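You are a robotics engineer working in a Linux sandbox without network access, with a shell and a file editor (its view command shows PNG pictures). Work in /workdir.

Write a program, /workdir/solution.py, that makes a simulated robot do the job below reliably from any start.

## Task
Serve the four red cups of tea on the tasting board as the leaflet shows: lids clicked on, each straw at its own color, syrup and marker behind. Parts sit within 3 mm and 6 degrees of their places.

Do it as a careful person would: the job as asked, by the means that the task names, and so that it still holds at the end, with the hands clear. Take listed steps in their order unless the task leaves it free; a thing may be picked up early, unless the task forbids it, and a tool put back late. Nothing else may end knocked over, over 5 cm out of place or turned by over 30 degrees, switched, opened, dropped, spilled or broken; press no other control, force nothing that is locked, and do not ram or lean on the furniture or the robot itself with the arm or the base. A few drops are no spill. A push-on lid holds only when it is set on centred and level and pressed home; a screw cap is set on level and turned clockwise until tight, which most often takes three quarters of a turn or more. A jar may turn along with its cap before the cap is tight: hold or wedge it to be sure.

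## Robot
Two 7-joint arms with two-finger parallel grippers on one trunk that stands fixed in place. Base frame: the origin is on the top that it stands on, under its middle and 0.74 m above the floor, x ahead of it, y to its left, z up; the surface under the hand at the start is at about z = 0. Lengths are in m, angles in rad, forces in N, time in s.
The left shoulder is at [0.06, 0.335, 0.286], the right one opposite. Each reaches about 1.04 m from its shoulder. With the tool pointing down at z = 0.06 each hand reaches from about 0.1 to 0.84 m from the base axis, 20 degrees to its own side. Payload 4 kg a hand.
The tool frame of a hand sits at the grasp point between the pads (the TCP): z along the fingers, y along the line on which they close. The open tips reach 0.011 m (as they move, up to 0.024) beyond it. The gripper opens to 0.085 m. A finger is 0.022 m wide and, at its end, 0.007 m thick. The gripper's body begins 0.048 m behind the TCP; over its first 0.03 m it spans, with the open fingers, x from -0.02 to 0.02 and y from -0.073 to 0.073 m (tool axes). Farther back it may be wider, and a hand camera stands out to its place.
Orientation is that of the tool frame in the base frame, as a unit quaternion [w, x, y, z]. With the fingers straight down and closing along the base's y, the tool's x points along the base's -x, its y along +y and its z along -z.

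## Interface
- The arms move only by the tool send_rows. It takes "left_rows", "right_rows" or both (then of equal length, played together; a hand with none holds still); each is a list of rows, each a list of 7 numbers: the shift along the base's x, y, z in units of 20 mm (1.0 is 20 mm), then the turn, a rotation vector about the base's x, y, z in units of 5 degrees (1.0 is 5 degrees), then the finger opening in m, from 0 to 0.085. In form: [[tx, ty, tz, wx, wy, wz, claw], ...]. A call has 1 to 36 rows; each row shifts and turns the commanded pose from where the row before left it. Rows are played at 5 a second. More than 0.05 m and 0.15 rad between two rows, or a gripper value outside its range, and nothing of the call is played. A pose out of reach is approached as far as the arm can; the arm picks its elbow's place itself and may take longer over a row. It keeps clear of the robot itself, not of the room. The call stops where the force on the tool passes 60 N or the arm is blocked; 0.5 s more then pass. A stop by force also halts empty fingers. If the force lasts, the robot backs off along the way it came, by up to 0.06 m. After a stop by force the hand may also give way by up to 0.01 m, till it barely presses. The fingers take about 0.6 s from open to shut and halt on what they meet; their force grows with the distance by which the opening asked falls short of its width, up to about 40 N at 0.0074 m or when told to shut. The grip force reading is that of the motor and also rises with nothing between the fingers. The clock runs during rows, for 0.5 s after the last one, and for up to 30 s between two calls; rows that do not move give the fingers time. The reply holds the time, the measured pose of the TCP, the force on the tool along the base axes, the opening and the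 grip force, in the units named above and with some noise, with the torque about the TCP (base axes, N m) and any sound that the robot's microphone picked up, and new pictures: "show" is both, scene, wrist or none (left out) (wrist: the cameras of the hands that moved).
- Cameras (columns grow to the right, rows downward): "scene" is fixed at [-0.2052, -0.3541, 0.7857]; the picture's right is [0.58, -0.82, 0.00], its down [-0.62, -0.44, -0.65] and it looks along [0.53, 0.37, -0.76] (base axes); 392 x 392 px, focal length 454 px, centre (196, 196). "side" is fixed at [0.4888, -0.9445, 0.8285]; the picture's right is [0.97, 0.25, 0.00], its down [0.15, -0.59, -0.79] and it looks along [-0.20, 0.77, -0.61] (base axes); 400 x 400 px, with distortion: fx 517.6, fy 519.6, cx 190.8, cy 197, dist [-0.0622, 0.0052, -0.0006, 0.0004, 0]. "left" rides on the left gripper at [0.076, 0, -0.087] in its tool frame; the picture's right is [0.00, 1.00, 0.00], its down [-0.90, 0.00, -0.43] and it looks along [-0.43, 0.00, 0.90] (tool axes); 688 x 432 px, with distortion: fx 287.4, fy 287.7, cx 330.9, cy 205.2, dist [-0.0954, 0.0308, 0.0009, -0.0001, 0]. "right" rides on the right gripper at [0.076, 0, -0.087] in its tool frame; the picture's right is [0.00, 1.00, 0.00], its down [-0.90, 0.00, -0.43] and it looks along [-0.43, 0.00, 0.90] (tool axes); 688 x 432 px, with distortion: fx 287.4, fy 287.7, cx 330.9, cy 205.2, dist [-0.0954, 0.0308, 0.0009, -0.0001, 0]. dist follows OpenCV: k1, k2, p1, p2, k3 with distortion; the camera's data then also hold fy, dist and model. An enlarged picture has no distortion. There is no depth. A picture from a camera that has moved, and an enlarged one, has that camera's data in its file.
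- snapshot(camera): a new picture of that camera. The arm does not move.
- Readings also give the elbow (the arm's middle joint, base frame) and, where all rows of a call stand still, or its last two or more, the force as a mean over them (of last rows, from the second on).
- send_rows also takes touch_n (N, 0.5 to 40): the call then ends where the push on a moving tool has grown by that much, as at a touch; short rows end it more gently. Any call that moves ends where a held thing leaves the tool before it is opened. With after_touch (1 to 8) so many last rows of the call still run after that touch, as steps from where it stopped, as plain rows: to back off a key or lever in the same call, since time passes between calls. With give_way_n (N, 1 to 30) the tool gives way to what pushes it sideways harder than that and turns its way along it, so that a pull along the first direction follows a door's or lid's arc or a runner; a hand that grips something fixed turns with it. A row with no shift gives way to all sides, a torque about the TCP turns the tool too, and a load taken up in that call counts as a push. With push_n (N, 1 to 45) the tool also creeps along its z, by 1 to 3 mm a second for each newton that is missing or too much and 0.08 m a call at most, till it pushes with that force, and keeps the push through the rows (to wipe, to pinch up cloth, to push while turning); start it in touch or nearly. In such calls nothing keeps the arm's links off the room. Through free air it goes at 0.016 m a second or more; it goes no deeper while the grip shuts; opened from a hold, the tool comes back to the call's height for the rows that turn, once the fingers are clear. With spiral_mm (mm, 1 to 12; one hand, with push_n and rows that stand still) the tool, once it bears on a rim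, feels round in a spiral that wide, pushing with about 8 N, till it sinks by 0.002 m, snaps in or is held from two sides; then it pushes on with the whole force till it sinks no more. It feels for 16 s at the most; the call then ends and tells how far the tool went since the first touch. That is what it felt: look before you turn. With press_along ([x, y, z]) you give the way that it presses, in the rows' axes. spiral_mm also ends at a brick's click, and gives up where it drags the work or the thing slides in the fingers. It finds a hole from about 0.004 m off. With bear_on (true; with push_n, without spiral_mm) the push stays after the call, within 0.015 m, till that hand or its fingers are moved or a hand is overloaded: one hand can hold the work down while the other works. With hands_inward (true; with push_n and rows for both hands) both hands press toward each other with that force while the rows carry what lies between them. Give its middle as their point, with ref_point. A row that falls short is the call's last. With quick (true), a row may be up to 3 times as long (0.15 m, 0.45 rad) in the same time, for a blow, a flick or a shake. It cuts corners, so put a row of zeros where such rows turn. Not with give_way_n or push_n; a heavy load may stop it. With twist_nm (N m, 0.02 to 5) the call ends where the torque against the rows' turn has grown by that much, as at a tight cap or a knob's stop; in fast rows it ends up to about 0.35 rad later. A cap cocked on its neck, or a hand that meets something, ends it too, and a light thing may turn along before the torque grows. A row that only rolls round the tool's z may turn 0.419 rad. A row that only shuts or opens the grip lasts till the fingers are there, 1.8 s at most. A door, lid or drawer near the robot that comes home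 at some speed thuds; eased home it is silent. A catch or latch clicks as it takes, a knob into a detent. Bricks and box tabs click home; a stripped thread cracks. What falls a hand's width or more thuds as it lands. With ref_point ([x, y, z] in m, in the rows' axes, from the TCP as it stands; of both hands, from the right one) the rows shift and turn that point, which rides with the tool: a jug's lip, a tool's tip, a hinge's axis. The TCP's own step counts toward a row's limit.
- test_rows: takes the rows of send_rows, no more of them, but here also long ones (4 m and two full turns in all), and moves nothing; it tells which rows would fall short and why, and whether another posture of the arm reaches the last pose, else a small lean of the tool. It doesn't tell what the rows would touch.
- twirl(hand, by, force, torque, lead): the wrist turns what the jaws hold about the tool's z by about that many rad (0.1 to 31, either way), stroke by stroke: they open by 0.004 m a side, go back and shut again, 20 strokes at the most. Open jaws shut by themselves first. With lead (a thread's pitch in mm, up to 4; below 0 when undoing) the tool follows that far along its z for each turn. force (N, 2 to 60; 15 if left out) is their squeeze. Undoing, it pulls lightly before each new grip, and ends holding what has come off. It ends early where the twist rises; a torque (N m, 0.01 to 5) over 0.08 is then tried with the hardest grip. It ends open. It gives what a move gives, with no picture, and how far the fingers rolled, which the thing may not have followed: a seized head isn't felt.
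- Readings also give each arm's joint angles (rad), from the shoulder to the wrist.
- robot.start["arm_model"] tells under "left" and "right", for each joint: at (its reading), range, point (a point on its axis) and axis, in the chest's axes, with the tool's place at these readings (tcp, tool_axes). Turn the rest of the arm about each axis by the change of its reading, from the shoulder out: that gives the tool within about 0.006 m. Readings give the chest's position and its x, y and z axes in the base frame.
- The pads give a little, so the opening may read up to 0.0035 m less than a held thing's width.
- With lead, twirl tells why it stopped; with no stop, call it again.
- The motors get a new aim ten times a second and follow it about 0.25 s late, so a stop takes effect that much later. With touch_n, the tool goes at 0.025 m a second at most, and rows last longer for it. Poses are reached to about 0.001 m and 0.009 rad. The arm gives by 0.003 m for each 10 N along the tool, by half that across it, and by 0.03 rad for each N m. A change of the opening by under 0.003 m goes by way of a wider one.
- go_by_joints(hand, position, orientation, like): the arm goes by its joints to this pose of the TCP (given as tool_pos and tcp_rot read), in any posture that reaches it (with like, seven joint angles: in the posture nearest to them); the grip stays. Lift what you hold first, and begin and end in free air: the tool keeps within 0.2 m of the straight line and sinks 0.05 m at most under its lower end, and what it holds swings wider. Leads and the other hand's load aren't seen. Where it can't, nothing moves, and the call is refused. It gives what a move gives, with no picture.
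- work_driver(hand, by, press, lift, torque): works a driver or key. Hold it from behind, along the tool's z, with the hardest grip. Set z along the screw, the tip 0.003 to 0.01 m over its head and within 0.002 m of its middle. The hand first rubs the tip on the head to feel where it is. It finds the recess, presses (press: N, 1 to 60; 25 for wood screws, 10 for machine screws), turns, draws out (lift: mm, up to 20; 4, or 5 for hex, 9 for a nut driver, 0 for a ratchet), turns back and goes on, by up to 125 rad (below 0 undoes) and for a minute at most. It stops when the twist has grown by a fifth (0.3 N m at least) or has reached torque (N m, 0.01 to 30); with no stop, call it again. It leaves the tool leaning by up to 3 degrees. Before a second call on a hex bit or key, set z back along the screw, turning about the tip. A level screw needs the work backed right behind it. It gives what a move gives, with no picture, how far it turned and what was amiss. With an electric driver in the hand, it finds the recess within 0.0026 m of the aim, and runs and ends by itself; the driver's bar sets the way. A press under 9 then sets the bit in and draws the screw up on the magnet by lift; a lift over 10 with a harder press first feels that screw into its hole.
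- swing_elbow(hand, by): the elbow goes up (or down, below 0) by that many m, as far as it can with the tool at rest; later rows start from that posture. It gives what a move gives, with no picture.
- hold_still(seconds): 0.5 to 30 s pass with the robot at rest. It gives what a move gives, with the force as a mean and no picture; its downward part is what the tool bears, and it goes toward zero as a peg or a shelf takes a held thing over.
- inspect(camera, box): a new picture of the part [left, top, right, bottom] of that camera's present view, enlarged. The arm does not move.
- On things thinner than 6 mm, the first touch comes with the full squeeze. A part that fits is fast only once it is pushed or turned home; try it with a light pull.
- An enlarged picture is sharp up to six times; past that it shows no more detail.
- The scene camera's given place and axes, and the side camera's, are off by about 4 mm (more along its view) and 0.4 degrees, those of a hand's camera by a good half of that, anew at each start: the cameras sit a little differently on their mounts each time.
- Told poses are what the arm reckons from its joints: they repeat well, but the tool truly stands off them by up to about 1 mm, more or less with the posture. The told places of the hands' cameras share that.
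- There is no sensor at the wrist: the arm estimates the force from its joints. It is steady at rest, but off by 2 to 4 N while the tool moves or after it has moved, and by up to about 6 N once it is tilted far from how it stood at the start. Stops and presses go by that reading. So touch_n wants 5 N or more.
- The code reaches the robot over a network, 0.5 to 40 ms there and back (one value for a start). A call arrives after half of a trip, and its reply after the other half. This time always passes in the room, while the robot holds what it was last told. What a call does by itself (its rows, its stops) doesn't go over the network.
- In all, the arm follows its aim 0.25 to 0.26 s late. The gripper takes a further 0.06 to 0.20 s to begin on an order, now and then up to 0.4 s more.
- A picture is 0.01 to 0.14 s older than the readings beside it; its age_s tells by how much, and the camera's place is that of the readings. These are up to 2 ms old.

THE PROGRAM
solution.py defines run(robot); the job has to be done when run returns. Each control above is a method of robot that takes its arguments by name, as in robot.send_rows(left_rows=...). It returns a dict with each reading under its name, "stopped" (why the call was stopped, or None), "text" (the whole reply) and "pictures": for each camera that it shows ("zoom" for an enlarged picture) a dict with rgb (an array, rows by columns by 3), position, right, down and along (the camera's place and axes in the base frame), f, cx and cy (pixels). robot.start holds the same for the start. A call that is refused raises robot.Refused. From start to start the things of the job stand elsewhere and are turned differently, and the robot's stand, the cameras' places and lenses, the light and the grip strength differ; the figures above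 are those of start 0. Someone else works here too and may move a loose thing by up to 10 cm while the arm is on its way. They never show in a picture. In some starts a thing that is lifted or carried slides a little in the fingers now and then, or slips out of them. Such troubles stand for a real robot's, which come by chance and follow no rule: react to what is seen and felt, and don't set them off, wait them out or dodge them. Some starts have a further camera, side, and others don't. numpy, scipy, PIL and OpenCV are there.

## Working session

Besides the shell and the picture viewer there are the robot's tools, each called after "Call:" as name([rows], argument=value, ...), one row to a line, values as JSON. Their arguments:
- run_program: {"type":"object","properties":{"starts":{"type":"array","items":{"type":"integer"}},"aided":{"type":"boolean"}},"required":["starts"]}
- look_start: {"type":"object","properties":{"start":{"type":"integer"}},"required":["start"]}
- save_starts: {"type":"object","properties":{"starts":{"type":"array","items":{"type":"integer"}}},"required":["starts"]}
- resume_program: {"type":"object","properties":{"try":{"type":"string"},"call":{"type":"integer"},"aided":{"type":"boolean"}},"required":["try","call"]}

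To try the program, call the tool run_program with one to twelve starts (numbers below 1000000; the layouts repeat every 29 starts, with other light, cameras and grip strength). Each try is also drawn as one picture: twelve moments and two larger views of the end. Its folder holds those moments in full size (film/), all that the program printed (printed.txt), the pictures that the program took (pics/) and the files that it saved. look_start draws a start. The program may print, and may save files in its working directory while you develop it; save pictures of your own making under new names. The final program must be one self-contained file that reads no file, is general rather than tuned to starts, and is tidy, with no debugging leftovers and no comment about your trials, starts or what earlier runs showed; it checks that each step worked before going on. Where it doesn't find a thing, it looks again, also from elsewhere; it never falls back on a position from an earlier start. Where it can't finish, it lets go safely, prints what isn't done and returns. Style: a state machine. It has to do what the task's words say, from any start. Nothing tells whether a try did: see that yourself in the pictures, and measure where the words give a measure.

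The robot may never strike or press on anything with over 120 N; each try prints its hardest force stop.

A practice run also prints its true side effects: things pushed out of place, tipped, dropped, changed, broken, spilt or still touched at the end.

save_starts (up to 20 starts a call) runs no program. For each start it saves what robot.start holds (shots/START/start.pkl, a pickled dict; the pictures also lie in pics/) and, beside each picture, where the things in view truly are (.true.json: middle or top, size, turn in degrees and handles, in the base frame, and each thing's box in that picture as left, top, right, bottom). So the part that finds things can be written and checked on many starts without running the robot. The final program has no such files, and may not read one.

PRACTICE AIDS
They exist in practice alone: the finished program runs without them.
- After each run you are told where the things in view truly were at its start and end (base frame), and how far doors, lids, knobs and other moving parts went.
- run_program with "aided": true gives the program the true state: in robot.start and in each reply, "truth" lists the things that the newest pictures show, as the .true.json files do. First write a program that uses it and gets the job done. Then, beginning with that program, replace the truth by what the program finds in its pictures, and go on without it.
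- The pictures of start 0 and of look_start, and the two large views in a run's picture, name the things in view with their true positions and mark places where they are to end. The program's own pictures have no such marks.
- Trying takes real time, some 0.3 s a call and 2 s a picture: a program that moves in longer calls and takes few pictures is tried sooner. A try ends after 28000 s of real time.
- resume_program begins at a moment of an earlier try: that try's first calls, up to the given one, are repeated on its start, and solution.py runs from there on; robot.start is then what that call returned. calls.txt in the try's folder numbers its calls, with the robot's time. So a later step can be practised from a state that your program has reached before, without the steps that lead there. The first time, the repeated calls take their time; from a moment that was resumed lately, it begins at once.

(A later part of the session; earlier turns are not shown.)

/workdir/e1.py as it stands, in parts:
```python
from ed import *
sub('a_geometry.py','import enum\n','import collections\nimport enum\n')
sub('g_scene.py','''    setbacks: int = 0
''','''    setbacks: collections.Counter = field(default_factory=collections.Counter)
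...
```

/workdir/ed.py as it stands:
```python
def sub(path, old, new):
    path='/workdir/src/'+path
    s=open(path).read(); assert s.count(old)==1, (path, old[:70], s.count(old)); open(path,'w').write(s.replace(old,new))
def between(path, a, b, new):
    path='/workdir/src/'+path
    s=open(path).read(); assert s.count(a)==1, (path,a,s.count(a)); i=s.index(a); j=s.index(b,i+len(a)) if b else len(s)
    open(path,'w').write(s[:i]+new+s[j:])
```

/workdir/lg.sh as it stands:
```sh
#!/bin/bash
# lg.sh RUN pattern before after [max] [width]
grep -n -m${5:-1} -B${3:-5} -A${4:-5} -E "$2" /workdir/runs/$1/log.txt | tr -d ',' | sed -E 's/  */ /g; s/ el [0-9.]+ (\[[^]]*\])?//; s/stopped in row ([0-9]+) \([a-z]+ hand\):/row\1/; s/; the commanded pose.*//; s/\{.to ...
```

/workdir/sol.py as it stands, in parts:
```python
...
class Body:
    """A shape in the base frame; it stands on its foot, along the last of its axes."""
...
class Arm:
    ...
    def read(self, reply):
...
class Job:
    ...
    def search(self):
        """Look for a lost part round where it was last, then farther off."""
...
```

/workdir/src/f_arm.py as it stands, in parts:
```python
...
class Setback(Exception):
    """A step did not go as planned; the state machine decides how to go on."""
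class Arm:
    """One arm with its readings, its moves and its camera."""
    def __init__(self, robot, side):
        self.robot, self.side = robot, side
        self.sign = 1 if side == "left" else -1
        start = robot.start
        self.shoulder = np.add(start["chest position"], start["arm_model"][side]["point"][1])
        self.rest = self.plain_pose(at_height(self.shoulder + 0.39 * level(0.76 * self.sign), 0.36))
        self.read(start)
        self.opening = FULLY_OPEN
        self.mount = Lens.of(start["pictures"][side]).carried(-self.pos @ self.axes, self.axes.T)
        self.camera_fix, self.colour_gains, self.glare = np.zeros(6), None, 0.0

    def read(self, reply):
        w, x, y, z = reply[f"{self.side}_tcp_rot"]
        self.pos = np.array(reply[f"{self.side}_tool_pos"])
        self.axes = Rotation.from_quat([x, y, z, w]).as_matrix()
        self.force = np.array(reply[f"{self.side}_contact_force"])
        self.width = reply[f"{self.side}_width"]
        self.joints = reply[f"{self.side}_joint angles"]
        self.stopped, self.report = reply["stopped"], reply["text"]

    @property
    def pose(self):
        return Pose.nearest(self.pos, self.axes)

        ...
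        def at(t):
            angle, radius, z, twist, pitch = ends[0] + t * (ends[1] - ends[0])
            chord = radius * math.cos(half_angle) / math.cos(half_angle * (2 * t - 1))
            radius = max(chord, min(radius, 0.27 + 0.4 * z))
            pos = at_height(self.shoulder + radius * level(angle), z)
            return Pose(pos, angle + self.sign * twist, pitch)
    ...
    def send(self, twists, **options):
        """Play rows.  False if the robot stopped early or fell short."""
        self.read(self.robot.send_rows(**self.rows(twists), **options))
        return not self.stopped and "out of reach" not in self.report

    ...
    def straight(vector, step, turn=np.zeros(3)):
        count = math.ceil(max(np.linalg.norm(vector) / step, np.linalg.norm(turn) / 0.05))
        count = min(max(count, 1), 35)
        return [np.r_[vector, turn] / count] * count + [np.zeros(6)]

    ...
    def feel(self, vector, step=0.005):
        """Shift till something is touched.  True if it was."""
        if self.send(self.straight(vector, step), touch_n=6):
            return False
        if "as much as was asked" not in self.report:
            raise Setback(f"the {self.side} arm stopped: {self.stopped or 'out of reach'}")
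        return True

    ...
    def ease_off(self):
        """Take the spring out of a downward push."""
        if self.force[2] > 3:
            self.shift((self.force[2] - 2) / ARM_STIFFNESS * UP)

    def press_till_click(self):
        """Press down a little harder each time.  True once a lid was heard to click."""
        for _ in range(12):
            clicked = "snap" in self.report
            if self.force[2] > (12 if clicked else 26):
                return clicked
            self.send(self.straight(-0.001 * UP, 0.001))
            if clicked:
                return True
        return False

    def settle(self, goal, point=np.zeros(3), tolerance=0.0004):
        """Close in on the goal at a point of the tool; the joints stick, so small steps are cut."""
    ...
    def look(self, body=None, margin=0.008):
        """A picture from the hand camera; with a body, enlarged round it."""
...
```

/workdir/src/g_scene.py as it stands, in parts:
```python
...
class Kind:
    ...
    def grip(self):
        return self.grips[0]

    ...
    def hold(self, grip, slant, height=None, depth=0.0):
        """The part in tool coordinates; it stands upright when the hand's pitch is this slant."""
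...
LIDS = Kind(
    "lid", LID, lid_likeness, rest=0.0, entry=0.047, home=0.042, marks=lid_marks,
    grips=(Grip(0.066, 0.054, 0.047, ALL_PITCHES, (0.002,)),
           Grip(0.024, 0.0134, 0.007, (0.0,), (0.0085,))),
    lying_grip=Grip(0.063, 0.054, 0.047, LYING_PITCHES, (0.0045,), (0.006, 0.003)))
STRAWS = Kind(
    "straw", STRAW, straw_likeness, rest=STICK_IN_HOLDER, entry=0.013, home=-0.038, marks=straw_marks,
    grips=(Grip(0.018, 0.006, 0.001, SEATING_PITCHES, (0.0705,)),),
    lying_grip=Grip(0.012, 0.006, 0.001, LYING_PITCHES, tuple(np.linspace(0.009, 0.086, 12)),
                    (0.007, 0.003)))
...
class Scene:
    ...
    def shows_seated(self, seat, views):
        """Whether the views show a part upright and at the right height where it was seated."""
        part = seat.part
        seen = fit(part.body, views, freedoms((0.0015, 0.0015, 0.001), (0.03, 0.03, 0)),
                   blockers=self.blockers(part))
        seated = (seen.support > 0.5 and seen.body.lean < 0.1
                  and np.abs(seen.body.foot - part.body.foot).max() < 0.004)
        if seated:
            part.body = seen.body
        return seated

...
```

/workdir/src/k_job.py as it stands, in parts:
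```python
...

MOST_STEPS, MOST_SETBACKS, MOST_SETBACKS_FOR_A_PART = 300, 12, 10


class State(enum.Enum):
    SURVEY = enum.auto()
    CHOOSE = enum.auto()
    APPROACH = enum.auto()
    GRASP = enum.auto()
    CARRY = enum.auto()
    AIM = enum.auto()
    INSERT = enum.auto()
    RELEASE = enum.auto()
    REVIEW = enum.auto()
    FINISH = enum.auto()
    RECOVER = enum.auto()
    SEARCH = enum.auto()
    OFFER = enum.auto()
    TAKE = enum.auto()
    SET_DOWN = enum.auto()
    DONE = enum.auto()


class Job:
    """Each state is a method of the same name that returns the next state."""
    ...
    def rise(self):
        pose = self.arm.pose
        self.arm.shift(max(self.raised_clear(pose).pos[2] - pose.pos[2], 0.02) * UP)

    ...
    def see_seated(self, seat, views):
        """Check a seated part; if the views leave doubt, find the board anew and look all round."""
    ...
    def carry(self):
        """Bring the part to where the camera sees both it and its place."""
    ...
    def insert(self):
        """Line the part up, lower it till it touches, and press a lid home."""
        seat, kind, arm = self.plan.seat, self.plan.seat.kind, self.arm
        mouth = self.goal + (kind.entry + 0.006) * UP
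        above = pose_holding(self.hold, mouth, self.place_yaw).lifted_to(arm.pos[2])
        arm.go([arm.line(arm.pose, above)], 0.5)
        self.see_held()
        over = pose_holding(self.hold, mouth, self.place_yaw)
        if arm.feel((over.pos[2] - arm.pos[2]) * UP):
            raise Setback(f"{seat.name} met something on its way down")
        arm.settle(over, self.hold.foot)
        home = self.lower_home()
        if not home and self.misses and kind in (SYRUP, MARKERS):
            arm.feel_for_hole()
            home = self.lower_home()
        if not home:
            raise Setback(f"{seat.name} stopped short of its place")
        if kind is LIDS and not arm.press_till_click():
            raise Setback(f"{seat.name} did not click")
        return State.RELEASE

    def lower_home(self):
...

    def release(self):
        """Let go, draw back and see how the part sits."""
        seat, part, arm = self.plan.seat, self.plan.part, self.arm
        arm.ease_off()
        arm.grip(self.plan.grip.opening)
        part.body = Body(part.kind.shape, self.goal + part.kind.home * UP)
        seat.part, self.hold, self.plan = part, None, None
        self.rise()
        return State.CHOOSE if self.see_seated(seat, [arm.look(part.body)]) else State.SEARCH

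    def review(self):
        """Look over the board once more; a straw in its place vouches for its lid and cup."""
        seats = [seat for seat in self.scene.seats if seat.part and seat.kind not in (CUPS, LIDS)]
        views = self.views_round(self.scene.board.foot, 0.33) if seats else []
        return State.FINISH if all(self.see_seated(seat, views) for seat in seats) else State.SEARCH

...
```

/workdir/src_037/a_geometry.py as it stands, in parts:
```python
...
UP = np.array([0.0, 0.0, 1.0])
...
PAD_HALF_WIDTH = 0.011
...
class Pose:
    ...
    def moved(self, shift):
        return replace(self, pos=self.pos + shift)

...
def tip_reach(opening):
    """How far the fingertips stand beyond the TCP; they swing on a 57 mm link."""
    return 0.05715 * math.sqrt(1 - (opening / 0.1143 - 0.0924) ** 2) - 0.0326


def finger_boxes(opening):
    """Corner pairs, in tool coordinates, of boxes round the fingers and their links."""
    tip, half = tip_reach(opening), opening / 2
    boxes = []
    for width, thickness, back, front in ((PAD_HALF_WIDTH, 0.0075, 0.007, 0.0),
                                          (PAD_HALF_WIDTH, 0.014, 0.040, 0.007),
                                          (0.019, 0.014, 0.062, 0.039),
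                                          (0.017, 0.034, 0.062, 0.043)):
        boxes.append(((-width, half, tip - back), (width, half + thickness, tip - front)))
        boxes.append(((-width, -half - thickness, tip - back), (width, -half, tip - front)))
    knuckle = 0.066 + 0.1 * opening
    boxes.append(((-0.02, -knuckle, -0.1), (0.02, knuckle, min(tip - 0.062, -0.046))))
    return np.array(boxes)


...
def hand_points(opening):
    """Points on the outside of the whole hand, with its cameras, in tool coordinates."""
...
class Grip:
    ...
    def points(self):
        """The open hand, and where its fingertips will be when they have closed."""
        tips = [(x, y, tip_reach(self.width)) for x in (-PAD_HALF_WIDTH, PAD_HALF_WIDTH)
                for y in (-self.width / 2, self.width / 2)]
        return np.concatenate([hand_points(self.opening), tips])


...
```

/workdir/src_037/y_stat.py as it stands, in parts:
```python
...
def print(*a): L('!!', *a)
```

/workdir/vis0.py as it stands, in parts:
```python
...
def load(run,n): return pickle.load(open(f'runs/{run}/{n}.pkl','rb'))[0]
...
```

```bash
cd /workdir && ./lg.sh 042_start5059 'did not click' 42 3 1 175; grep -E "SEARCH|sight|!!" runs/042_start5036/log.txt runs/042_start5038/log.txt runs/042_start5012/log.txt | tr -d , | cut -c10-140
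```

```text
197- 196.4 #160 l 4r [281.8 -120.5 111.6] F [-0.1 0.2 -1.0] w 0.0666 0.1
198- 196.4 fit lid [38] 0.92 [281.8 -120.9 61.8] d [-0.2 -1.3 -0.7] lean [0.4 -0.1] 
199- 196.4 CHOOSE
200- 196.4 APPROACH the lid at blue left cost 0.2 yaw 1.31 slant 0.0 h 0.002 [168.7 -184.1 -0.1] lean 0.0
201- 202.2 #163 l 16r [168.5 -183.4 58.2] F [1.1 -0.3 -1.3] w 0.0666 0.0 
202- 202.2 fit lid [39] 0.88 [167.2 -185.3 0.3] d [-1.6 -1.3 0.5] lean [0.0 0.0] 
203- 202.2 GRASP
204- 203.3 #165 l 2r [167.6 -185.4 58.1] F [0.1 -0.1 -1.6] w 0.0666 0.1
205- 204.2 #166 l 2r [167.6 -185.5 58.0] F [0.0 -0.2 -1.4] w 0.0666 0.0
206- 206.4 #167 l 8r [167.3 -184.9 24.1] F [0.4 -0.7 -0.3] w 0.0666 0.1T 
207- 206.4 fit lid [40] 0.81 [167.1 -185.2 0.1] d [-0.0 0.2 -0.2] lean [0.0 0.0] 
208- 206.4 fit lid [40 39] 0.84 [167.1 -185.3 0.3] d [0.0 -0.1 0.2] lean [0.0 0.0] 
209- 207.5 #169 l 2r [166.4 -186.1 22.6] F [-0.7 -0.5 -0.8] w 0.0666 0.0
210- 208.4 #170 l 2r [167.5 -185.3 22.5] F [-0.7 -0.1 -0.7] w 0.0666 0.0
211- 209.5 #171 l 1r [167.5 -185.3 22.5] F [-0.6 -0.1 -0.7] w 0.0541 15.6
212- 211.2 #172 l 6r [167.7 -185.4 57.1] F [0.2 1.3 -1.4] w 0.0541 15.8
213- 211.2 CARRY
214- 215.3 #174 l 17r [302.3 3.2 114.8] F [0.2 0.2 -0.2] w 0.0541 15.6 
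215- 215.3 AIM
216- 215.3 fit lid [41] 0.79 [301.8 3.2 92.6] d [-0.5 0.0 0.1] lean [-0.2 -0.0] 
217- 215.3 fit lid [41] 0.79 [301.8 3.1 92.8] d [-0.6 -0.1 0.2] lean [-0.1 0.2] 
218- 215.3 fit cup [42] 0.95 [275.4 -44.6 20.3] d [0.4 0.8 -0.0] lean [-0.2 -0.7] 
219- 215.3 INSERT
220- 217.1 #177 l 5r [275.9 -45.0 114.9] F [1.3 1.4 -0.8] w 0.0541 15.4
221- 217.1 fit lid [43] 0.76 [275.3 -45.4 92.9] d [-0.0 -0.3 0.2] lean [0.1 0.2] 
222- 217.1 fit lid [43] 0.76 [275.2 -45.5 93.1] d [-0.1 -0.4 0.4] lean [0.3 0.4] 
223- 218.8 #179 l 5r [276.4 -44.8 95.5] F [-0.5 0.6 -0.5] w 0.0541 15.3T 
224- 219.7 #180 l 2r [276.4 -44.7 95.4] F [-0.4 0.7 -0.4] w 0.0541 15.7
225- 220.7 #181 l 2r [276.0 -44.2 95.3] F [0.2 0.6 -0.9] w 0.0541 15.6
226- 222.5 #182 l 7r [276.4 -44.9 84.1] F [0.3 0.8 0.4] w 0.0541 15.6T row7 TOUCH
227- 223.5 #183 l 2r [276.5 -45.0 84.0] F [0.7 0.7 2.2] w 0.0541 15.7
228- 224.4 #184 l 2r [276.5 -45.1 83.9] F [0.5 1.0 4.4] w 0.0541 16.0
229- 225.3 #185 l 2r [276.5 -45.2 83.7] F [0.8 1.0 6.0] w 0.0541 15.0
230- 226.2 #186 l 2r [276.5 -45.2 83.7] F [1.0 0.9 5.9] w 0.0541 15.4
231- 227.2 #187 l 2r [276.5 -45.3 83.7] F [0.7 1.3 8.2] w 0.0541 15.9
232- 228.1 #188 l 2r [276.4 -45.5 82.8] F [0.7 1.4 8.3] w 0.0541 15.7
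233- 229.0 #189 l 2r [276.6 -45.3 81.2] F [-0.4 1.0 7.7] w 0.0541 15.4
234- 229.9 #190 l 2r [276.6 -45.8 80.2] F [0.6 1.3 7.2] w 0.0538 15.0
235- 230.9 #191 l 2r [276.7 -45.6 79.0] F [0.4 1.2 7.3] w 0.0531 14.4
236- 232.3 #192 l 2r [276.4 -45.4 78.1] F [0.5 1.5 6.7] w 0.0531 11.4
237- 233.2 #193 l 2r [276.4 -45.4 78.0] F [0.7 1.8 8.3] w 0.0531 11.2
238- 234.2 #194 l 2r [276.6 -45.9 77.5] F [0.2 2.1 10.0] w 0.0531 11.4
239: 234.2 !! insert: the lid at blue did not click
240- 234.2 RECOVER
241- 235.5 #195 l 4r [276.0 -45.0 107.8] F [0.2 0.9 -1.3] w 0.0531 10.9
242- 235.5 CARRY
start5036/log.txt: 601.8 SEARCH
start5036/log.txt: 621.0    sight 0.2 marker [102 103 104 105] 0.62 [238.2 -84.3 58.7] lean 1 
start5036/log.txt: 652.6    sight 0.05 marker [106 107 108 109] 0.62 [238.9 -83.8 58.8] lean 1 
start5036/log.txt: 717.2 SEARCH
start5036/log.txt: 736.4    sight 0.2 marker [125 126 127 128] 0.63 [238.2 -83.1 58.8] lean 1 
start5036/log.txt: 736.4    sight 0.2 marker [125 126 127 128] 0.1 [390.1 -255.4 16.5] lean 18 
start5036/log.txt: 768.1    sight 0.05 marker [129 130 131 132] 0.65 [238.8 -83.1 59.1] lean 1 
start5038/log.txt: 340.4 SEARCH
start5038/log.txt: 354.5    sight 0.2 lid [52 53 54 55] 0.73 [192.6 -300.1 6.6] lean 2 
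start5038/log.txt: 383.1    sight 0.05 lid [56 57 58 59] 0.8 [192.6 -300.2 6.3] lean 1 
start5012/log.txt: 259.0 SEARCH
start5012/log.txt: 274.9    sight 0.2 lid [46 47 48 49] 0.75 [271.4 206.1 8.1] lean 168 
start5012/log.txt: 274.9    sight 0.2 lid [46 47 48 49] 0.25 [267.4 200.2 41.8] lean 0 
start5012/log.txt: 297.9    sight 0.05 lid [50 51 52 53] 0.79 [271.8 206.4 6.4] lean 1 
```

```bash
cd /workdir && python3 - <<'EOF'
import glob,re
for f in sorted(glob.glob('runs/037*/log.txt')+glob.glob('runs/04[12]*/log.txt')):
    L=open(f).read().split('\n'); out=[]
    pat=re.compile(r'#\d+ (\w) \d+r \[([^]]*)\] F \[([^]]*)\] w ([\d.]+) ([\d.]+)')
    i=0
    for i,l in enumerate(L):
        if 'snap' in l:
            m=pat.search(l); j=i
            while 'TOUCH' not in L[j] and j>i-14: j-=1
            t=pat.search(L[j]); p=pat.search(L[i-1])
            if m and t and p: out.append(f"{m[1]}{float(m[5]):.0f}N F{float(p[3].split(',')[2]):.0f} d{float(t[2].split(',')[2])-float(p[2].split(',')[2]):.1f} n{i-j}")
    print(f[5:-8],' | '.join(out))
EOF
./lg.sh 042_start5059 'snap' 10 3 1 175
```

```text
037_start58 r24N F-0 d-11.4 n0 | r24N F10 d0.6 n6 | l24N F10 d0.3 n5 | l20N F12 d0.6 n6
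037_start59 r31N F11 d0.5 n6 | l31N F11 d0.3 n6 | l31N F11 d0.3 n5 | r28N F12 d0.7 n5
037_start60 l19N F12 d0.6 n8 | r19N F11 d0.8 n6 | l21N F11 d0.9 n6 | r18N F9 d0.3 n4
037_start61 l28N F9 d0.6 n5 | l29N F12 d1.1 n8 | r29N F13 d0.3 n6 | r28N F11 d0.4 n7
037_start62 r24N F10 d0.4 n6 | l18N F11 d2.1 n8 | l21N F10 d0.7 n6
037_start63 l17N F11 d1.0 n8 | l23N F9 d0.4 n6 | r22N F10 d0.4 n4 | r17N F9 d0.7 n4
037_start64 l21N F10 d0.7 n6 | r21N F7 d0.3 n4 | r16N F9 d0.5 n5 | l22N F11 d0.8 n8
037_start65 r23N F11 d0.6 n6 | r30N F11 d0.1 n6 | l30N F12 d0.9 n7 | l23N F7 d1.1 n5
037_start66 r38N F12 d0.7 n5 | l39N F8 d0.8 n5 | l39N F9 d0.7 n5 | r39N F10 d0.4 n5
037_start67 l34N F11 d0.6 n6 | r41N F12 d0.6 n7 | r42N F11 d0.2 n6 | l26N F9 d0.3 n5
037_start68 r20N F12 d0.2 n6 | r21N F10 d0.2 n5 | l18N F10 d0.6 n6 | l20N F11 d0.5 n7
037_start69 r44N F8 d0.3 n4 | r43N F12 d0.3 n6 | l44N F10 d0.3 n6 | l44N F10 d3.3 n10
041_start5024 l20N F14 d0.8 n7 | l20N F10 d0.5 n6 | r15N F10 d2.1 n8 | r20N F10 d0.5 n6
041_start62 l18N F10 d0.5 n5 | r19N F12 d0.5 n7 | r19N F12 d0.5 n6 | l24N F10 d0.8 n6
042_start5000 r23N F0 d-11.0 n0 | r16N F10 d0.4 n5 | l22N F11 d0.8 n6 | l20N F10 d0.8 n5
042_start5012 l40N F12 d0.6 n7 | r40N F9 d0.7 n5 | r40N F10 d0.5 n5 | l24N F9 d0.4 n5
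042_start5017 r20N F13 d0.4 n6 | r18N F9 d1.3 n6 | l18N F13 d2.3 n8 | l17N F16 d1.6 n9
042_start5023 l33N F10 d0.6 n6 | r30N F9 d0.4 n5 | r34N F10 d0.4 n5 | l33N F9 d0.5 n6
042_start5025 r18N F12 d0.8 n7 | l23N F10 d0.5 n6 | l17N F11 d1.6 n8 | r17N F11 d1.0 n7
042_start5026 l25N F13 d0.4 n7 | r23N F11 d0.5 n7 | r23N F10 d0.4 n6 | l22N F10 d0.4 n5
042_start5036 r40N F11 d0.4 n6 | r40N F8 d0.2 n6 | l32N F1 d-8.2 n0 | l31N F11 d0.8 n5
042_start5038 l23N F12 d0.7 n7 | r22N F13 d0.9 n8 | r30N F12 d0.5 n6 | l23N F12 d0.5 n7
042_start5041 l20N F10 d0.5 n7 | r21N F10 d0.5 n6 | r16N F11 d0.8 n6 | l16N F12 d0.5 n6
042_start5046 r40N F11 d0.4 n6 | r39N F10 d0.3 n6 | l40N F10 d0.3 n5 | l40N F13 d0.3 n6
042_start5047 r25N F9 d1.0 n6 | l25N F11 d0.7 n6 | l25N F10 d0.5 n5 | r26N F11 d0.9 n7
042_start5059 l16N F8 d0.7 n6 | r0N F3 d0.0 n1 | r12N F9 d0.5 n5 | r16N F11 d0.5 n5
182- 181.7 #146 l 2r [283.3 -119.3 97.2] F [-0.1 0.8 -0.4] w 0.0544 15.9
183- 182.6 #147 l 2r [282.2 -120.4 98.2] F [0.3 0.9 -1.0] w 0.0544 15.5
184- 183.5 #148 l 2r [282.6 -118.7 97.2] F [-0.1 1.0 -1.5] w 0.0544 16.2
185- 184.4 #149 l 2r [281.8 -119.4 97.5] F [-0.2 1.5 -1.6] w 0.0544 15.5
186- 186.3 #150 l 7r [281.9 -120.2 86.4] F [-0.4 1.3 0.0] w 0.0544 15.4T row7 TOUCH
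187- 187.3 #151 l 2r [282.0 -120.2 86.3] F [-0.3 1.3 0.9] w 0.0544 15.4
188- 188.2 #152 l 2r [282.1 -120.4 86.2] F [-0.4 1.7 2.5] w 0.0544 16.0
189- 189.1 #153 l 2r [282.2 -120.6 86.2] F [-0.7 2.4 4.9] w 0.0544 15.5
190- 190.0 #154 l 2r [282.1 -120.6 86.1] F [0.0 1.8 6.1] w 0.0544 15.9
191- 191.0 #155 l 2r [282.1 -121.1 85.7] F [-0.6 2.7 7.9] w 0.0544 15.7
192: 191.9 #156 l 2r [282.2 -120.5 85.0] F [-0.5 3.8 9.0] w 0.0544 15.7heard: snap
193- 192.8 #157 l 2r [282.2 -120.4 84.9] F [-0.6 3.1 10.0] w 0.0544 16.1
194- 192.8 RELEASE
195- 193.7 #158 l 2r [282.3 -120.5 85.0] F [-1.0 3.3 6.8] w 0.0544 15.5
```

```bash
cd /workdir && grep -nE "heard|SET_DOWN|APPROACH|sight|!!" runs/042_start5059/log.txt | tr -d ',' | sed -E 's/  */ /g' | cut -c1-150 | sed -n 5,40p;  grep -ohE "heard: [a-z ,;]*" runs/0[34]*/log.txt | sort | uniq -c
```

```text
158: 157.8 APPROACH the lid at pink left cost 0.1 yaw 0.79 slant 0.0 h 0.002 [342.3 -234.3 -0.2] lean 0.0
192: 191.9 #156 l 2r [282.2 -120.5 85.0] F [-0.5 3.8 9.0] w 0.0544 15.7 el 0.58 heard: snap
200: 196.4 APPROACH the lid at blue left cost 0.2 yaw 1.31 slant 0.0 h 0.002 [168.7 -184.1 -0.1] lean 0.0
239: 234.2 !! insert: the lid at blue did not click
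271: 259.1 !! insert: the lid at blue did not click
300: 281.6 !! insert: the lid at blue did not click
329: 304.7 !! insert: the lid at blue did not click
332: 306.4 SET_DOWN
342: 325.4 sight 0.2 lid [53 54 55 56] 0.78 [275.1 -43.7 69.2] lean 0 
343: 325.4 sight 0.2 lid [53 54 55 56] 0.34 [264.6 221.4 39.6] lean 2 
348: 353.3 sight 0.05 lid [57 58 59 60] 0.85 [275.2 -43.7 68.8] lean 0 
351: 371.2 APPROACH the lid at blue right cost 9.8 yaw 4.71 slant 0.0 h 0.002 [275.2 -43.7 62.3] lean 0.0
391: 407.1 !! insert: the lid at blue did not click
420: 430.0 !! insert: the lid at blue did not click
452: 456.1 !! insert: the lid at blue did not click
483: 481.6 !! insert: the lid at blue did not click
486: 483.3 SET_DOWN
496: 504.1 sight 0.2 lid [75 76 77 78] 0.83 [276.3 -46.2 68.5] lean 1 
501: 529.7 sight 0.05 lid [79 80 81 82] 0.8 [276.1 -46.2 68.4] lean 0 
503: 529.7 APPROACH the lid at blue right cost 17.4 yaw 3.93 slant 0.0 h 0.002 [276.1 -46.2 61.9] lean 0.0
539: 567.7 !! insert: the lid at blue did not click
567: 589.3 !! insert: the lid at blue did not click
596: 612.5 !! insert: the lid at blue did not click
625: 635.8 !! insert: the lid at blue did not click
628: 637.5 SET_DOWN
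630: 641.7 #533 r 1r [276.0 -43.2 52.7] F [0.6 -0.5 1.3] w 0.0659 0.1 el 0.64 heard: snap
638: 657.6 sight 0.2 lid [97 98 99 100] 0.81 [274.5 -45.5 68.5] lean 1 
643: 681.4 sight 0.05 lid [101 102 103 104] 0.81 [274.3 -45.6 68.6] lean 0 
645: 681.4 APPROACH the lid at green right cost 0.2 yaw 4.19 slant 0.0 h 0.002 [277.8 255.5 1.0] lean 0.0
677: 724.2 #585 r 2r [260.4 105.8 84.2] F [-0.5 -3.5 8.8] w 0.0531 12.1 el 0.62 heard: snap
685: 729.0 APPROACH the lid at yellow right cost 1.3 yaw 6.02 slant 0.42 h 0.007 [130.7 224.4 -0.2] lean 0.0
713: 756.0 #613 r 2r [272.8 26.7 87.1] F [-1.4 -2.2 11.7] w 0.0538 15.8 el 0.64 heard: snap
721: 760.1 APPROACH the pink straw right cost 0.3 yaw 4.71 slant 0.0 h 0.075 [442.2 -139.9 8.6] lean 0.0
752: 793.8 APPROACH the yellow straw right cost 0.2 yaw 0.0 slant 0.0 h 0.075 [446.1 -107.4 5.4] lean 0.0
780: 820.6 APPROACH the green straw right cost 0.3 yaw 4.71 slant 0.0 h 0.075 [444.2 -179.5 5.5] lean 0.0
815: 867.3 APPROACH the syrup bottle left cost 0.7 yaw 1.05 slant 0.0 h 0.044 [119.4 -109.9 -0.6] lean 0.0
    154 heard: snap
      4 heard: snap 
     15 heard: thud
      3 heard: thud 
      1 heard: thud, thud 
```

```bash
cd /workdir && grep -nE "fit (marker|small|board)|^ *[0-9.]+ (APPROACH|REVIEW|SEARCH|RELEASE|FINISH)" runs/042_start5036/log.txt | tr -d ',' | sed -E 's/  */ /g' | cut -c1-150 | tail -42
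```

```text
500: 556.4 fit small [90] 0.96 [238.4 -83.6 31.9] d [-1.9 -0.2 -0.1] lean [0.0 0.0] 
503: 558.2 fit marker [91] 0.79 [237.8 -82.7 56.7] d [-0.4 0.4 0.1] lean [0.2 -0.6] 
504: 558.2 fit marker [91] 0.79 [237.7 -82.7 56.9] d [-0.5 0.4 0.3] lean [0.1 -0.6] 
512: 567.6 RELEASE
515: 570.1 fit marker [92] 0.89 [237.8 -84.0 9.4] d [-0.6 -0.4 -0.5] lean [0.1 -0.1] 
517: 570.1 REVIEW
523: 581.8 fit marker [93 94 95 96] 0.48 [237.0 -85.8 8.9] d [-0.8 -1.8 -0.5] lean [0.2 1.2] 
525: 589.1 fit board [97] 0.63 [191.7 7.7 32.0] d [-2.2 1.1 0.0] lean [0.0 0.0] 
530: 601.8 fit marker [98 99 100 101] 0.61 [239.4 -83.9 8.7] d [4.0 -0.9 -0.7] lean [-0.7 0.1] 
531: 601.8 SEARCH
537: 621.0 fit board [102 103 104 105] 0.57 [192.3 7.5 30.3] d [0.6 -0.2 -1.7] lean [0.0 0.0] 
547: 652.6 APPROACH the marker right cost 0.1 yaw 0.0 slant 0.0 h 0.084 [238.9 -83.8 8.8] lean 0.0
549: 667.2 fit marker [110] 0.87 [238.1 -84.1 9.0] d [-0.9 -0.3 0.2] lean [0.0 0.0] 
552: 669.9 fit marker [111] 0.86 [238.2 -84.0 9.1] d [0.1 0.1 0.1] lean [0.0 0.0] 
553: 669.9 fit marker [111 110] 0.86 [238.0 -84.1 9.3] d [-0.2 -0.0 0.2] lean [0.0 0.0] 
560: 676.0 fit marker [112] 0.8 [293.2 -83.7 56.9] d [-0.0 -0.1 0.2] lean [0.1 0.4] 
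561: 676.0 fit marker [112] 0.8 [293.0 -83.7 56.7] d [-0.2 -0.1 0.0] lean [0.3 0.4] 
562: 676.0 fit small [113] 0.96 [238.3 -83.3 31.9] d [0.1 -0.5 -0.1] lean [0.0 0.0] 
565: 677.9 fit marker [114] 0.77 [237.7 -83.3 57.1] d [-0.2 -0.2 -0.2] lean [0.0 -0.0] 
566: 677.9 fit marker [114] 0.77 [237.8 -83.3 56.7] d [-0.1 -0.2 -0.6] lean [0.2 -0.0] 
569: 682.7 RELEASE
572: 685.2 fit marker [115] 0.88 [237.7 -83.2 9.4] d [-0.6 0.1 -0.5] lean [0.0 -0.1] 
574: 685.2 REVIEW
580: 697.0 fit marker [116 117 118 119] 0.49 [236.4 -83.5 8.5] d [-1.3 -0.3 -0.9] lean [0.6 0.3] 
582: 704.5 fit board [120] 0.6 [191.7 7.1 32.0] d [-0.6 -0.3 -0.0] lean [0.0 0.0] 
587: 717.2 fit marker [121 122 123 124] 0.5 [239.4 -83.1 9.2] d [2.6 0.6 -0.3] lean [-0.8 0.4] 
588: 717.2 SEARCH
594: 736.4 fit board [125 126 127 128] 0.55 [192.2 7.4 30.6] d [0.5 0.3 -1.4] lean [0.0 0.0] 
605: 768.1 APPROACH the marker right cost 0.1 yaw 0.0 slant 0.0 h 0.084 [238.8 -83.1 9.1] lean 0.0
607: 783.5 fit marker [133] 0.86 [238.3 -83.1 9.3] d [-0.6 -0.0 0.2] lean [0.0 0.0] 
612: 788.1 fit marker [134] 0.86 [238.2 -83.1 9.1] d [-0.1 0.1 -0.2] lean [0.0 0.0] 
613: 788.1 fit marker [134 133] 0.86 [238.3 -83.1 9.0] d [0.1 -0.0 -0.1] lean [0.0 0.0] 
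621: 795.1 fit marker [135] 0.81 [293.8 -82.7 56.6] d [-0.1 0.2 -0.1] lean [-0.2 -0.2] 
622: 795.1 fit marker [135] 0.81 [293.8 -82.7 56.7] d [-0.0 0.2 -0.1] lean [-0.2 -0.2] 
623: 795.1 fit small [136] 0.96 [238.3 -83.3 32.0] d [0.3 -0.4 -0.0] lean [0.0 0.0] 
626: 796.9 fit marker [137] 0.77 [237.4 -83.5 56.7] d [0.0 0.0 -0.0] lean [0.3 0.2] 
627: 796.9 fit marker [137] 0.77 [237.4 -83.5 56.8] d [0.0 0.0 0.0] lean [0.3 0.2] 
634: 805.2 RELEASE
637: 807.5 fit marker [138] 0.88 [237.7 -83.0 9.5] d [-0.6 0.2 -0.5] lean [0.1 -0.1] 
639: 807.5 REVIEW
645: 819.3 fit marker [139 140 141 142] 0.5 [236.3 -83.5 8.7] d [-1.4 -0.5 -0.8] lean [0.6 0.3] 
650: 819.3 FINISH
```

```bash
cd /workdir && python3 - <<'EOF'
import glob,pickle,collections,numpy as np
S=collections.defaultdict(list)
for f in sorted(glob.glob('runs/037*/dump.pkl')+glob.glob('runs/04[12]*/dump.pkl')):
    d=pickle.load(open(f,'rb'))
    for x in d['fits']:
        if x[0] in('search',): continue
        S[x[0],x[1]].append((round(float(x[5]),2),round(float(np.abs(x[3]-x[6]).max())*1000,1)))
for k,v in sorted(S.items()):
    s=sorted(a for a,b in v); dd=sorted(b for a,b in v); print(k,len(v),s[:6],'med',s[len(s)//2],'shift',dd[-4:])
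EOF
```

```text
('aim', 'big') 26 [0.75, 0.76, 0.82, 0.82, 0.82, 0.84] med 0.87 shift [1.5, 1.6, 1.8, 2.5]
('aim', 'bottle') 52 [0.62, 0.63, 0.65, 0.67, 0.71, 0.77] med 0.9 shift [1.9, 2.1, 2.1, 2.2]
('aim', 'cup') 114 [0.56, 0.76, 0.82, 0.83, 0.86, 0.86] med 0.93 shift [2.4, 2.5, 2.6, 3.0]
('aim', 'lid') 333 [0.06, 0.12, 0.12, 0.13, 0.13, 0.15] med 0.78 shift [8.6, 8.6, 8.7, 8.9]
('aim', 'marker') 64 [0.26, 0.26, 0.32, 0.33, 0.37, 0.37] med 0.81 shift [2.0, 2.3, 2.4, 2.5]
('aim', 'pcup') 210 [0.09, 0.5, 0.66, 0.67, 0.67, 0.7] med 0.83 shift [2.5, 2.5, 2.9, 5.8]
('aim', 'ring') 104 [0.87, 0.92, 0.92, 0.92, 0.93, 0.93] med 0.96 shift [1.6, 1.6, 1.9, 2.1]
('aim', 'small') 31 [0.95, 0.95, 0.95, 0.96, 0.96, 0.96] med 0.96 shift [1.6, 1.6, 1.6, 1.9]
('aim', 'straw') 210 [0.0, 0.65, 0.67, 0.68, 0.68, 0.68] med 0.89 shift [4.4, 5.2, 7.4, 9.2]
('approach', 'bottle') 26 [0.74, 0.75, 0.77, 0.81, 0.81, 0.82] med 0.88 shift [1.7, 1.7, 1.7, 1.9]
('approach', 'cup') 104 [0.57, 0.81, 0.82, 0.82, 0.86, 0.86] med 0.94 shift [2.6, 2.6, 3.0, 3.7]
('approach', 'lid') 112 [0.03, 0.04, 0.23, 0.36, 0.38, 0.4] med 0.88 shift [3.0, 3.2, 5.5, 10.0]
('approach', 'marker') 28 [0.73, 0.74, 0.74, 0.75, 0.76, 0.76] med 0.79 shift [1.3, 1.6, 1.9, 2.0]
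('approach', 'straw') 105 [0.0, 0.69, 0.69, 0.73, 0.73, 0.75] med 0.87 shift [3.8, 3.9, 4.6, 10.2]
('grasp', 'bottle') 52 [0.7, 0.71, 0.71, 0.74, 0.75, 0.76] med 0.85 shift [0.5, 0.6, 0.6, 0.7]
('grasp', 'cup') 208 [0.57, 0.6, 0.74, 0.82, 0.82, 0.84] med 0.93 shift [0.6, 0.7, 0.7, 1.3]
('grasp', 'lid') 217 [0.34, 0.34, 0.36, 0.41, 0.42, 0.51] med 0.83 shift [0.7, 0.7, 0.8, 1.0]
('grasp', 'marker') 56 [0.67, 0.7, 0.71, 0.72, 0.74, 0.75] med 0.82 shift [0.5, 0.6, 0.6, 0.8]
('grasp', 'straw') 208 [0.59, 0.64, 0.68, 0.69, 0.7, 0.7] med 0.9 shift [1.3, 1.5, 1.6, 2.0]
('insert', 'bottle') 28 [0.6, 0.6, 0.63, 0.68, 0.82, 0.83] med 0.86 shift [0.5, 0.5, 1.0, 1.6]
('insert', 'lid') 134 [0.56, 0.58, 0.59, 0.59, 0.59, 0.66] med 0.76 shift [0.9, 1.1, 1.2, 1.6]
('insert', 'marker') 32 [0.77, 0.77, 0.77, 0.77, 0.79, 0.79] med 0.85 shift [0.6, 0.7, 0.7, 0.8]
('insert', 'pcup') 112 [0.74, 0.75, 0.76, 0.77, 0.77, 0.77] med 0.85 shift [0.8, 0.9, 0.9, 2.0]
('insert', 'straw') 116 [0.64, 0.64, 0.64, 0.64, 0.65, 0.72] med 0.88 shift [2.0, 3.9, 5.9, 7.7]
('release', 'bottle') 26 [0.76, 0.78, 0.8, 0.8, 0.81, 0.81] med 0.93 shift [1.2, 1.2, 1.2, 1.7]
('release', 'cup') 104 [0.78, 0.84, 0.85, 0.86, 0.87, 0.88] med 0.94 shift [1.2, 1.2, 1.3, 1.4]
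('release', 'lid') 102 [0.66, 0.76, 0.78, 0.79, 0.79, 0.81] med 0.9 shift [1.8, 1.8, 1.9, 1.9]
('release', 'marker') 28 [0.82, 0.83, 0.85, 0.87, 0.87, 0.87] med 0.89 shift [0.9, 1.2, 1.4, 2.0]
('release', 'straw') 102 [0.81, 0.81, 0.81, 0.82, 0.83, 0.83] med 0.89 shift [1.0, 1.0, 1.3, 3.2]
('review', 'board') 2 [0.6, 0.63] med 0.63 shift [0.6, 2.2]
('review', 'bottle') 28 [0.69, 0.7, 0.7, 0.72, 0.73, 0.73] med 0.75 shift [1.4, 1.5, 1.6, 2.8]
('review', 'marker') 30 [0.48, 0.49, 0.5, 0.5, 0.53, 0.54] med 0.6 shift [1.8, 2.0, 2.6, 4.0]
('review', 'straw') 102 [0.51, 0.53, 0.54, 0.54, 0.55, 0.56] med 0.68 shift [3.5, 3.5, 3.6, 3.7]
('take', 'straw') 4 [0.57, 0.57, 0.58, 0.6] med 0.58 shift [0.8, 1.0, 1.1, 3.2]
```

```bash
cd /workdir && cat > e2.py <<'EOF'
from ed import *
sub('g_scene.py','''        seated = (seen.support > 0.5 and seen.body.lean < 0.1
                  and np.abs(seen.body.foot - part.body.foot).max() < 0.004)''','''        seated = (seen.support > 0.38 and seen.body.lean < 0.1
                  and np.abs(seen.body.foot - part.body.foot).max() < 0.0055)''')
sub('a_geometry.py','''def finger_boxes(opening):''','''def fingertips(opening):
    """The front corners of the pads, in tool coordinates."""
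    return np.array([(x, y, tip_reach(opening)) for x in (-PAD_HALF_WIDTH, PAD_HALF_WIDTH)
                     for y in (-opening / 2, opening / 2)])


def finger_boxes(opening):''')
sub('a_geometry.py','''        tips = [(x, y, tip_reach(self.width)) for x in (-PAD_HALF_WIDTH, PAD_HALF_WIDTH)
                for y in (-self.width / 2, self.width / 2)]
        return np.concatenate([hand_points(self.opening), tips])
''','''        return np.concatenate([hand_points(self.opening), fingertips(self.width)])
''')
sub('f_arm.py','''        self.read(start)
''','''        self.heard_click = False
        self.read(start)
''')
sub('f_arm.py','''        self.stopped, self.report = reply["stopped"], reply["text"]
''','''        self.stopped, self.report = reply["stopped"], reply["text"]
        self.heard_click |= "snap" in self.report
''')
sub('f_arm.py','''            clicked = "snap" in self.report
            if self.force[2] > (12 if clicked else 26):
                return clicked
            self.send(self.straight(-0.001 * UP, 0.001))
            if clicked:
                return True
        return False
''','''            clicked = self.heard_click
            if self.force[2] > (12 if clicked else 26):
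                break
            self.send(self.straight(-0.001 * UP, 0.001))
            if clicked:
                break
        return self.heard_click
''')
sub('k_job.py','''    RELEASE = enum.auto()
''','''    PRESS = enum.auto()
    RELEASE = enum.auto()
''')
sub('k_job.py','''        arm.settle(over, self.hold.foot)
''','''        arm.settle(over, self.hold.foot)
        arm.heard_click = False
''')
sub('k_job.py','''        if kind is LIDS and not arm.press_till_click():
            raise Setback(f"{seat.name} did not click")
        return State.RELEASE
''','''        return State.PRESS if kind is LIDS and not arm.press_till_click() else State.RELEASE
''')
between('k_job.py','    def release(self):','    def review(self):','''    def press(self):
        """A lid that slid in the fingers before it clicked gets their tips on its rim."""
        arm, lid = self.arm, self.plan.part
        self.let_go()
        self.rise()
        arm.grip(OPENING_ON_LID)
        tips = arm.pose.carry(fingertips(OPENING_ON_LID))
        lowest = tips[tips[:, 2] < tips[:, 2].min() + 0.001].mean(0)
        arm.settle(arm.pose.moved(lid.body.at(0.016) - lowest), tolerance=0.0008)
        arm.feel(-0.011 * UP, 0.003)
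        if not arm.press_till_click():
            raise Setback(f"{self.plan.seat.name} did not click")
        return State.RELEASE

    def let_go(self):
        part = self.plan.part
        self.arm.ease_off()
        self.arm.grip(self.plan.grip.opening)
        part.body, self.hold = Body(part.kind.shape, self.goal + part.kind.home * UP), None

    def release(self):
        """Let go, draw back and see how the part sits."""
        seat, part = self.plan.seat, self.plan.part
        self.let_go()
        seat.part, self.plan = part, None
        self.rise()
        return State.CHOOSE if self.see_seated(seat, [self.arm.look(part.body)]) else State.SEARCH

''')
sub('k_job.py','''MOST_STEPS, MOST_SETBACKS, MOST_SETBACKS_FOR_A_PART = 300, 12, 10
''','''MOST_STEPS, MOST_SETBACKS, MOST_SETBACKS_FOR_A_PART = 300, 12, 10
OPENING_ON_LID = 0.038
''')
EOF
python3 e2.py
cat > src/w_press.py <<'EOF'
_ptc = Arm.press_till_click
Arm.press_till_click = lambda self: _ptc(self) if _G['state'] == 'press' else self.heard_click
_choose = Job.choose
def _ch(self):
    r = _choose(self)
    return State.FINISH if r is State.APPROACH and self.plan.part.kind is STRAWS else r
Job.choose = _ch
EOF
./build.sh src/z_debug.py src/w_press.py
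```

```text
(no output)
```

Call:
run_program(starts=[5059,12,22], aided=true)

```text
start 5059: the program ran to its end; ended at 369 s after 274 calls; force stops 0; side effects: none; picture: runs/043_start5059/film.png
truly, at the start (base frame, m): tasting board middle [0.298, -0.006, 0.016], turned -85.0 degrees; sample cup middle [0.435, 0.217, 0.049], turned -90.0 degrees; reusable straw middle [0.445, -0.18, 0.055], turned -90.0 degrees; sample cup middle [0.435, 0.142, 0.049], turned -90.0 degrees; reusable straw middle [0.445, -0.108, 0.055], turned -90.0 degrees; sample cup middle [0.435, 0.067, 0.049], turned -90.0 degrees; reusable straw middle [0.445, -0.216, 0.055], turned -90.0 degrees; sample cup middle [0.435, -0.008, 0.049], turned -90.0 degrees; reusable straw middle [0.445, -0.144, 0.055], turned -90.0 degrees; syrup bottle middle [0.119, -0.112, 0.038], turned 86.0 degrees; order marker middle [0.445, -0.252, 0.057], turned -90.0 degrees; cup lid middle [0.168, -0.186, 0.007], turned -98.0 degrees; cup lid middle [0.129, 0.223, 0.007], turned -125.0 degrees; cup lid middle [0.342, -0.236, 0.007], turned -97.0 degrees; cup lid middle [0.28, 0.256, 0.007], turned -42.0 degrees; leaflet middle [0.61, 0.036, 0.133], turned -90.0 degrees
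truly, at the end (base frame, m): tasting board middle [0.298, -0.006, 0.016], turned -85.0 degrees; sample cup middle [0.261, 0.105, 0.043], turned -43.0 degrees; reusable straw middle [0.445, -0.18, 0.055], turned -90.0 degrees; sample cup middle [0.269, 0.03, 0.043], turned -94.0 degrees; reusable straw middle [0.445, -0.108, 0.055], turned -90.0 degrees; sample cup middle [0.276, -0.047, 0.043], turned -94.0 degrees; reusable straw middle [0.445, -0.216, 0.055], turned -90.0 degrees; sample cup middle [0.283, -0.122, 0.043], turned -154.0 degrees; reusable straw middle [0.445, -0.144, 0.055], turned -90.0 degrees; syrup bottle middle [0.119, -0.112, 0.038], turned 86.0 degrees; order marker middle [0.445, -0.252, 0.057], turned -90.0 degrees; cup lid middle [0.276, -0.047, 0.068], turned -114.0 degrees; cup lid middle [0.269, 0.03, 0.068], turned -170.0 degrees; cup lid middle [0.283, -0.122, 0.068], turned -82.0 degrees; cup lid middle [0.261, 0.105, 0.068], turned -43.0 degrees; thumb knob middle [0.285, 0.581, 0.123], turned -90.0 degrees
not done: the syrup bottle
not done: the marker
not done: the green straw
not done: the yellow straw
not done: the blue straw
not done: the pink straw
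searches 0
calls 274 views 57 clock 368.6 cpu 55 setbacks 0

start 12: the program ran to its end; ended at 485 s after 337 calls; force stops 0; side effects: none; picture: runs/043_start12/film.png
truly, at the start (base frame, m): tasting board middle [0.15, 0.016, 0.016], turned -91.0 degrees; sample cup middle [0.335, 0.218, 0.049], turned -90.0 degrees; reusable straw middle [0.345, -0.18, 0.055], turned -90.0 degrees; sample cup middle [0.335, 0.142, 0.049], turned -92.0 degrees; reusable straw middle [0.345, -0.108, 0.055], turned -90.0 degrees; sample cup middle [0.335, 0.068, 0.049], turned -90.0 degrees; reusable straw middle [0.345, -0.216, 0.055], turned -90.0 degrees; sample cup middle [0.335, -0.007, 0.049], turned -90.0 degrees; reusable straw middle [0.345, -0.144, 0.055], turned -90.0 degrees; syrup bottle middle [0.386, -0.072, 0.038], turned -170.0 degrees; order marker middle [0.345, -0.252, 0.057], turned -90.0 degrees; cup lid middle [0.073, -0.235, 0.007], turned -111.0 degrees; cup lid middle [0.013, 0.124, 0.007], turned -119.0 degrees; cup lid middle [0.271, -0.209, 0.007], turned 160.0 degrees; cup lid middle [0.231, 0.227, 0.007], turned -87.0 degrees; leaflet middle [0.529, 0.005, 0.133], turned -90.0 degrees
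truly, at the end (base frame, m): tasting board middle [0.15, 0.016, 0.016], turned -91.0 degrees; sample cup middle [0.128, 0.13, 0.043], turned 27.0 degrees; reusable straw middle [0.345, -0.18, 0.055], turned -90.0 degrees; sample cup middle [0.124, 0.055, 0.043], turned 69.0 degrees; reusable straw middle [0.345, -0.108, 0.055], turned -90.0 degrees; sample cup middle [0.124, -0.021, 0.043], turned -127.0 degrees; reusable straw middle [0.345, -0.216, 0.055], turned -90.0 degrees; sample cup middle [0.121, -0.097, 0.043], turned -75.0 degrees; reusable straw middle [0.345, -0.144, 0.055], turned -90.0 degrees; syrup bottle middle [0.386, -0.072, 0.038], turned -170.0 degrees; order marker middle [0.345, -0.252, 0.057], turned -90.0 degrees; cup lid middle [0.124, -0.021, 0.068], turned 174.0 degrees; cup lid middle [0.128, 0.13, 0.068], turned -13.0 degrees; cup lid middle [0.121, -0.097, 0.068], turned -85.0 degrees; cup lid middle [0.124, 0.055, 0.068], turned 95.0 degrees; bearing bridge middle [0.185, 0.525, 0.112], turned -90.0 degrees
carry: the left arm stopped: stopped in row 8 (left hand): the held thing left the tool; the commanded pose is now the measured one
not done: the syrup bottle
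not done: the marker
not done: the green straw
not done: the yellow straw
not done: the blue straw
not done: the pink straw
searches 1
calls 337 views 67 clock 484.8 cpu 78 setbacks 1

start 22: the program ran to its end; ended at 369 s after 284 calls; force stops 0; side effects: none; picture: runs/043_start22/film.png
truly, at the start (base frame, m): tasting board middle [0.24, -0.332, 0.016], turned -85.0 degrees; sample cup middle [0.436, -0.133, 0.049], turned -86.0 degrees; reusable straw middle [0.445, -0.53, 0.055], turned -90.0 degrees; sample cup middle [0.435, -0.207, 0.049], turned -90.0 degrees; reusable straw middle [0.445, -0.458, 0.055], turned -90.0 degrees; sample cup middle [0.435, -0.282, 0.049], turned -90.0 degrees; reusable straw middle [0.445, -0.566, 0.055], turned -90.0 degrees; sample cup middle [0.435, -0.357, 0.049], turned -90.0 degrees; reusable straw middle [0.445, -0.494, 0.055], turned -90.0 degrees; syrup bottle middle [0.076, -0.63, 0.038], turned 72.0 degrees; order marker middle [0.445, -0.602, 0.057], turned -90.0 degrees; cup lid middle [0.194, -0.584, 0.007], turned -19.0 degrees; cup lid middle [0.234, -0.113, 0.007], turned -111.0 degrees; cup lid middle [0.295, -0.61, 0.007], turned -99.0 degrees; cup lid middle [0.35, -0.115, 0.007], turned -107.0 degrees; leaflet middle [0.612, -0.385, 0.133], turned -92.0 degrees
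truly, at the end (base frame, m): tasting board middle [0.24, -0.332, 0.016], turned -85.0 degrees; sample cup middle [0.206, -0.222, 0.043], turned -145.0 degrees; reusable straw middle [0.445, -0.53, 0.055], turned -90.0 degrees; sample cup middle [0.21, -0.298, 0.043], turned -90.0 degrees; reusable straw middle [0.445, -0.458, 0.055], turned -90.0 degrees; sample cup middle [0.217, -0.372, 0.043], turned -120.0 degrees; reusable straw middle [0.445, -0.566, 0.055], turned -90.0 degrees; sample cup middle [0.223, -0.447, 0.043], turned -109.0 degrees; reusable straw middle [0.445, -0.494, 0.055], turned -90.0 degrees; syrup bottle middle [0.076, -0.63, 0.038], turned 72.0 degrees; order marker middle [0.445, -0.602, 0.057], turned -90.0 degrees; cup lid middle [0.223, -0.447, 0.068], turned 26.0 degrees; cup lid middle [0.21, -0.298, 0.068], turned -110.0 degrees; cup lid middle [0.206, -0.222, 0.069], turned 20.0 degrees; cup lid middle [0.217, -0.372, 0.068], turned -31.0 degrees; dropper bottle middle [0.31, -0.815, 0.038], turned -90.0 degrees
not done: the syrup bottle
not done: the marker
not done: the green straw
not done: the yellow straw
not done: the blue straw
not done: the pink straw
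searches 0
calls 284 views 57 clock 369.4 cpu 41 setbacks 0
```

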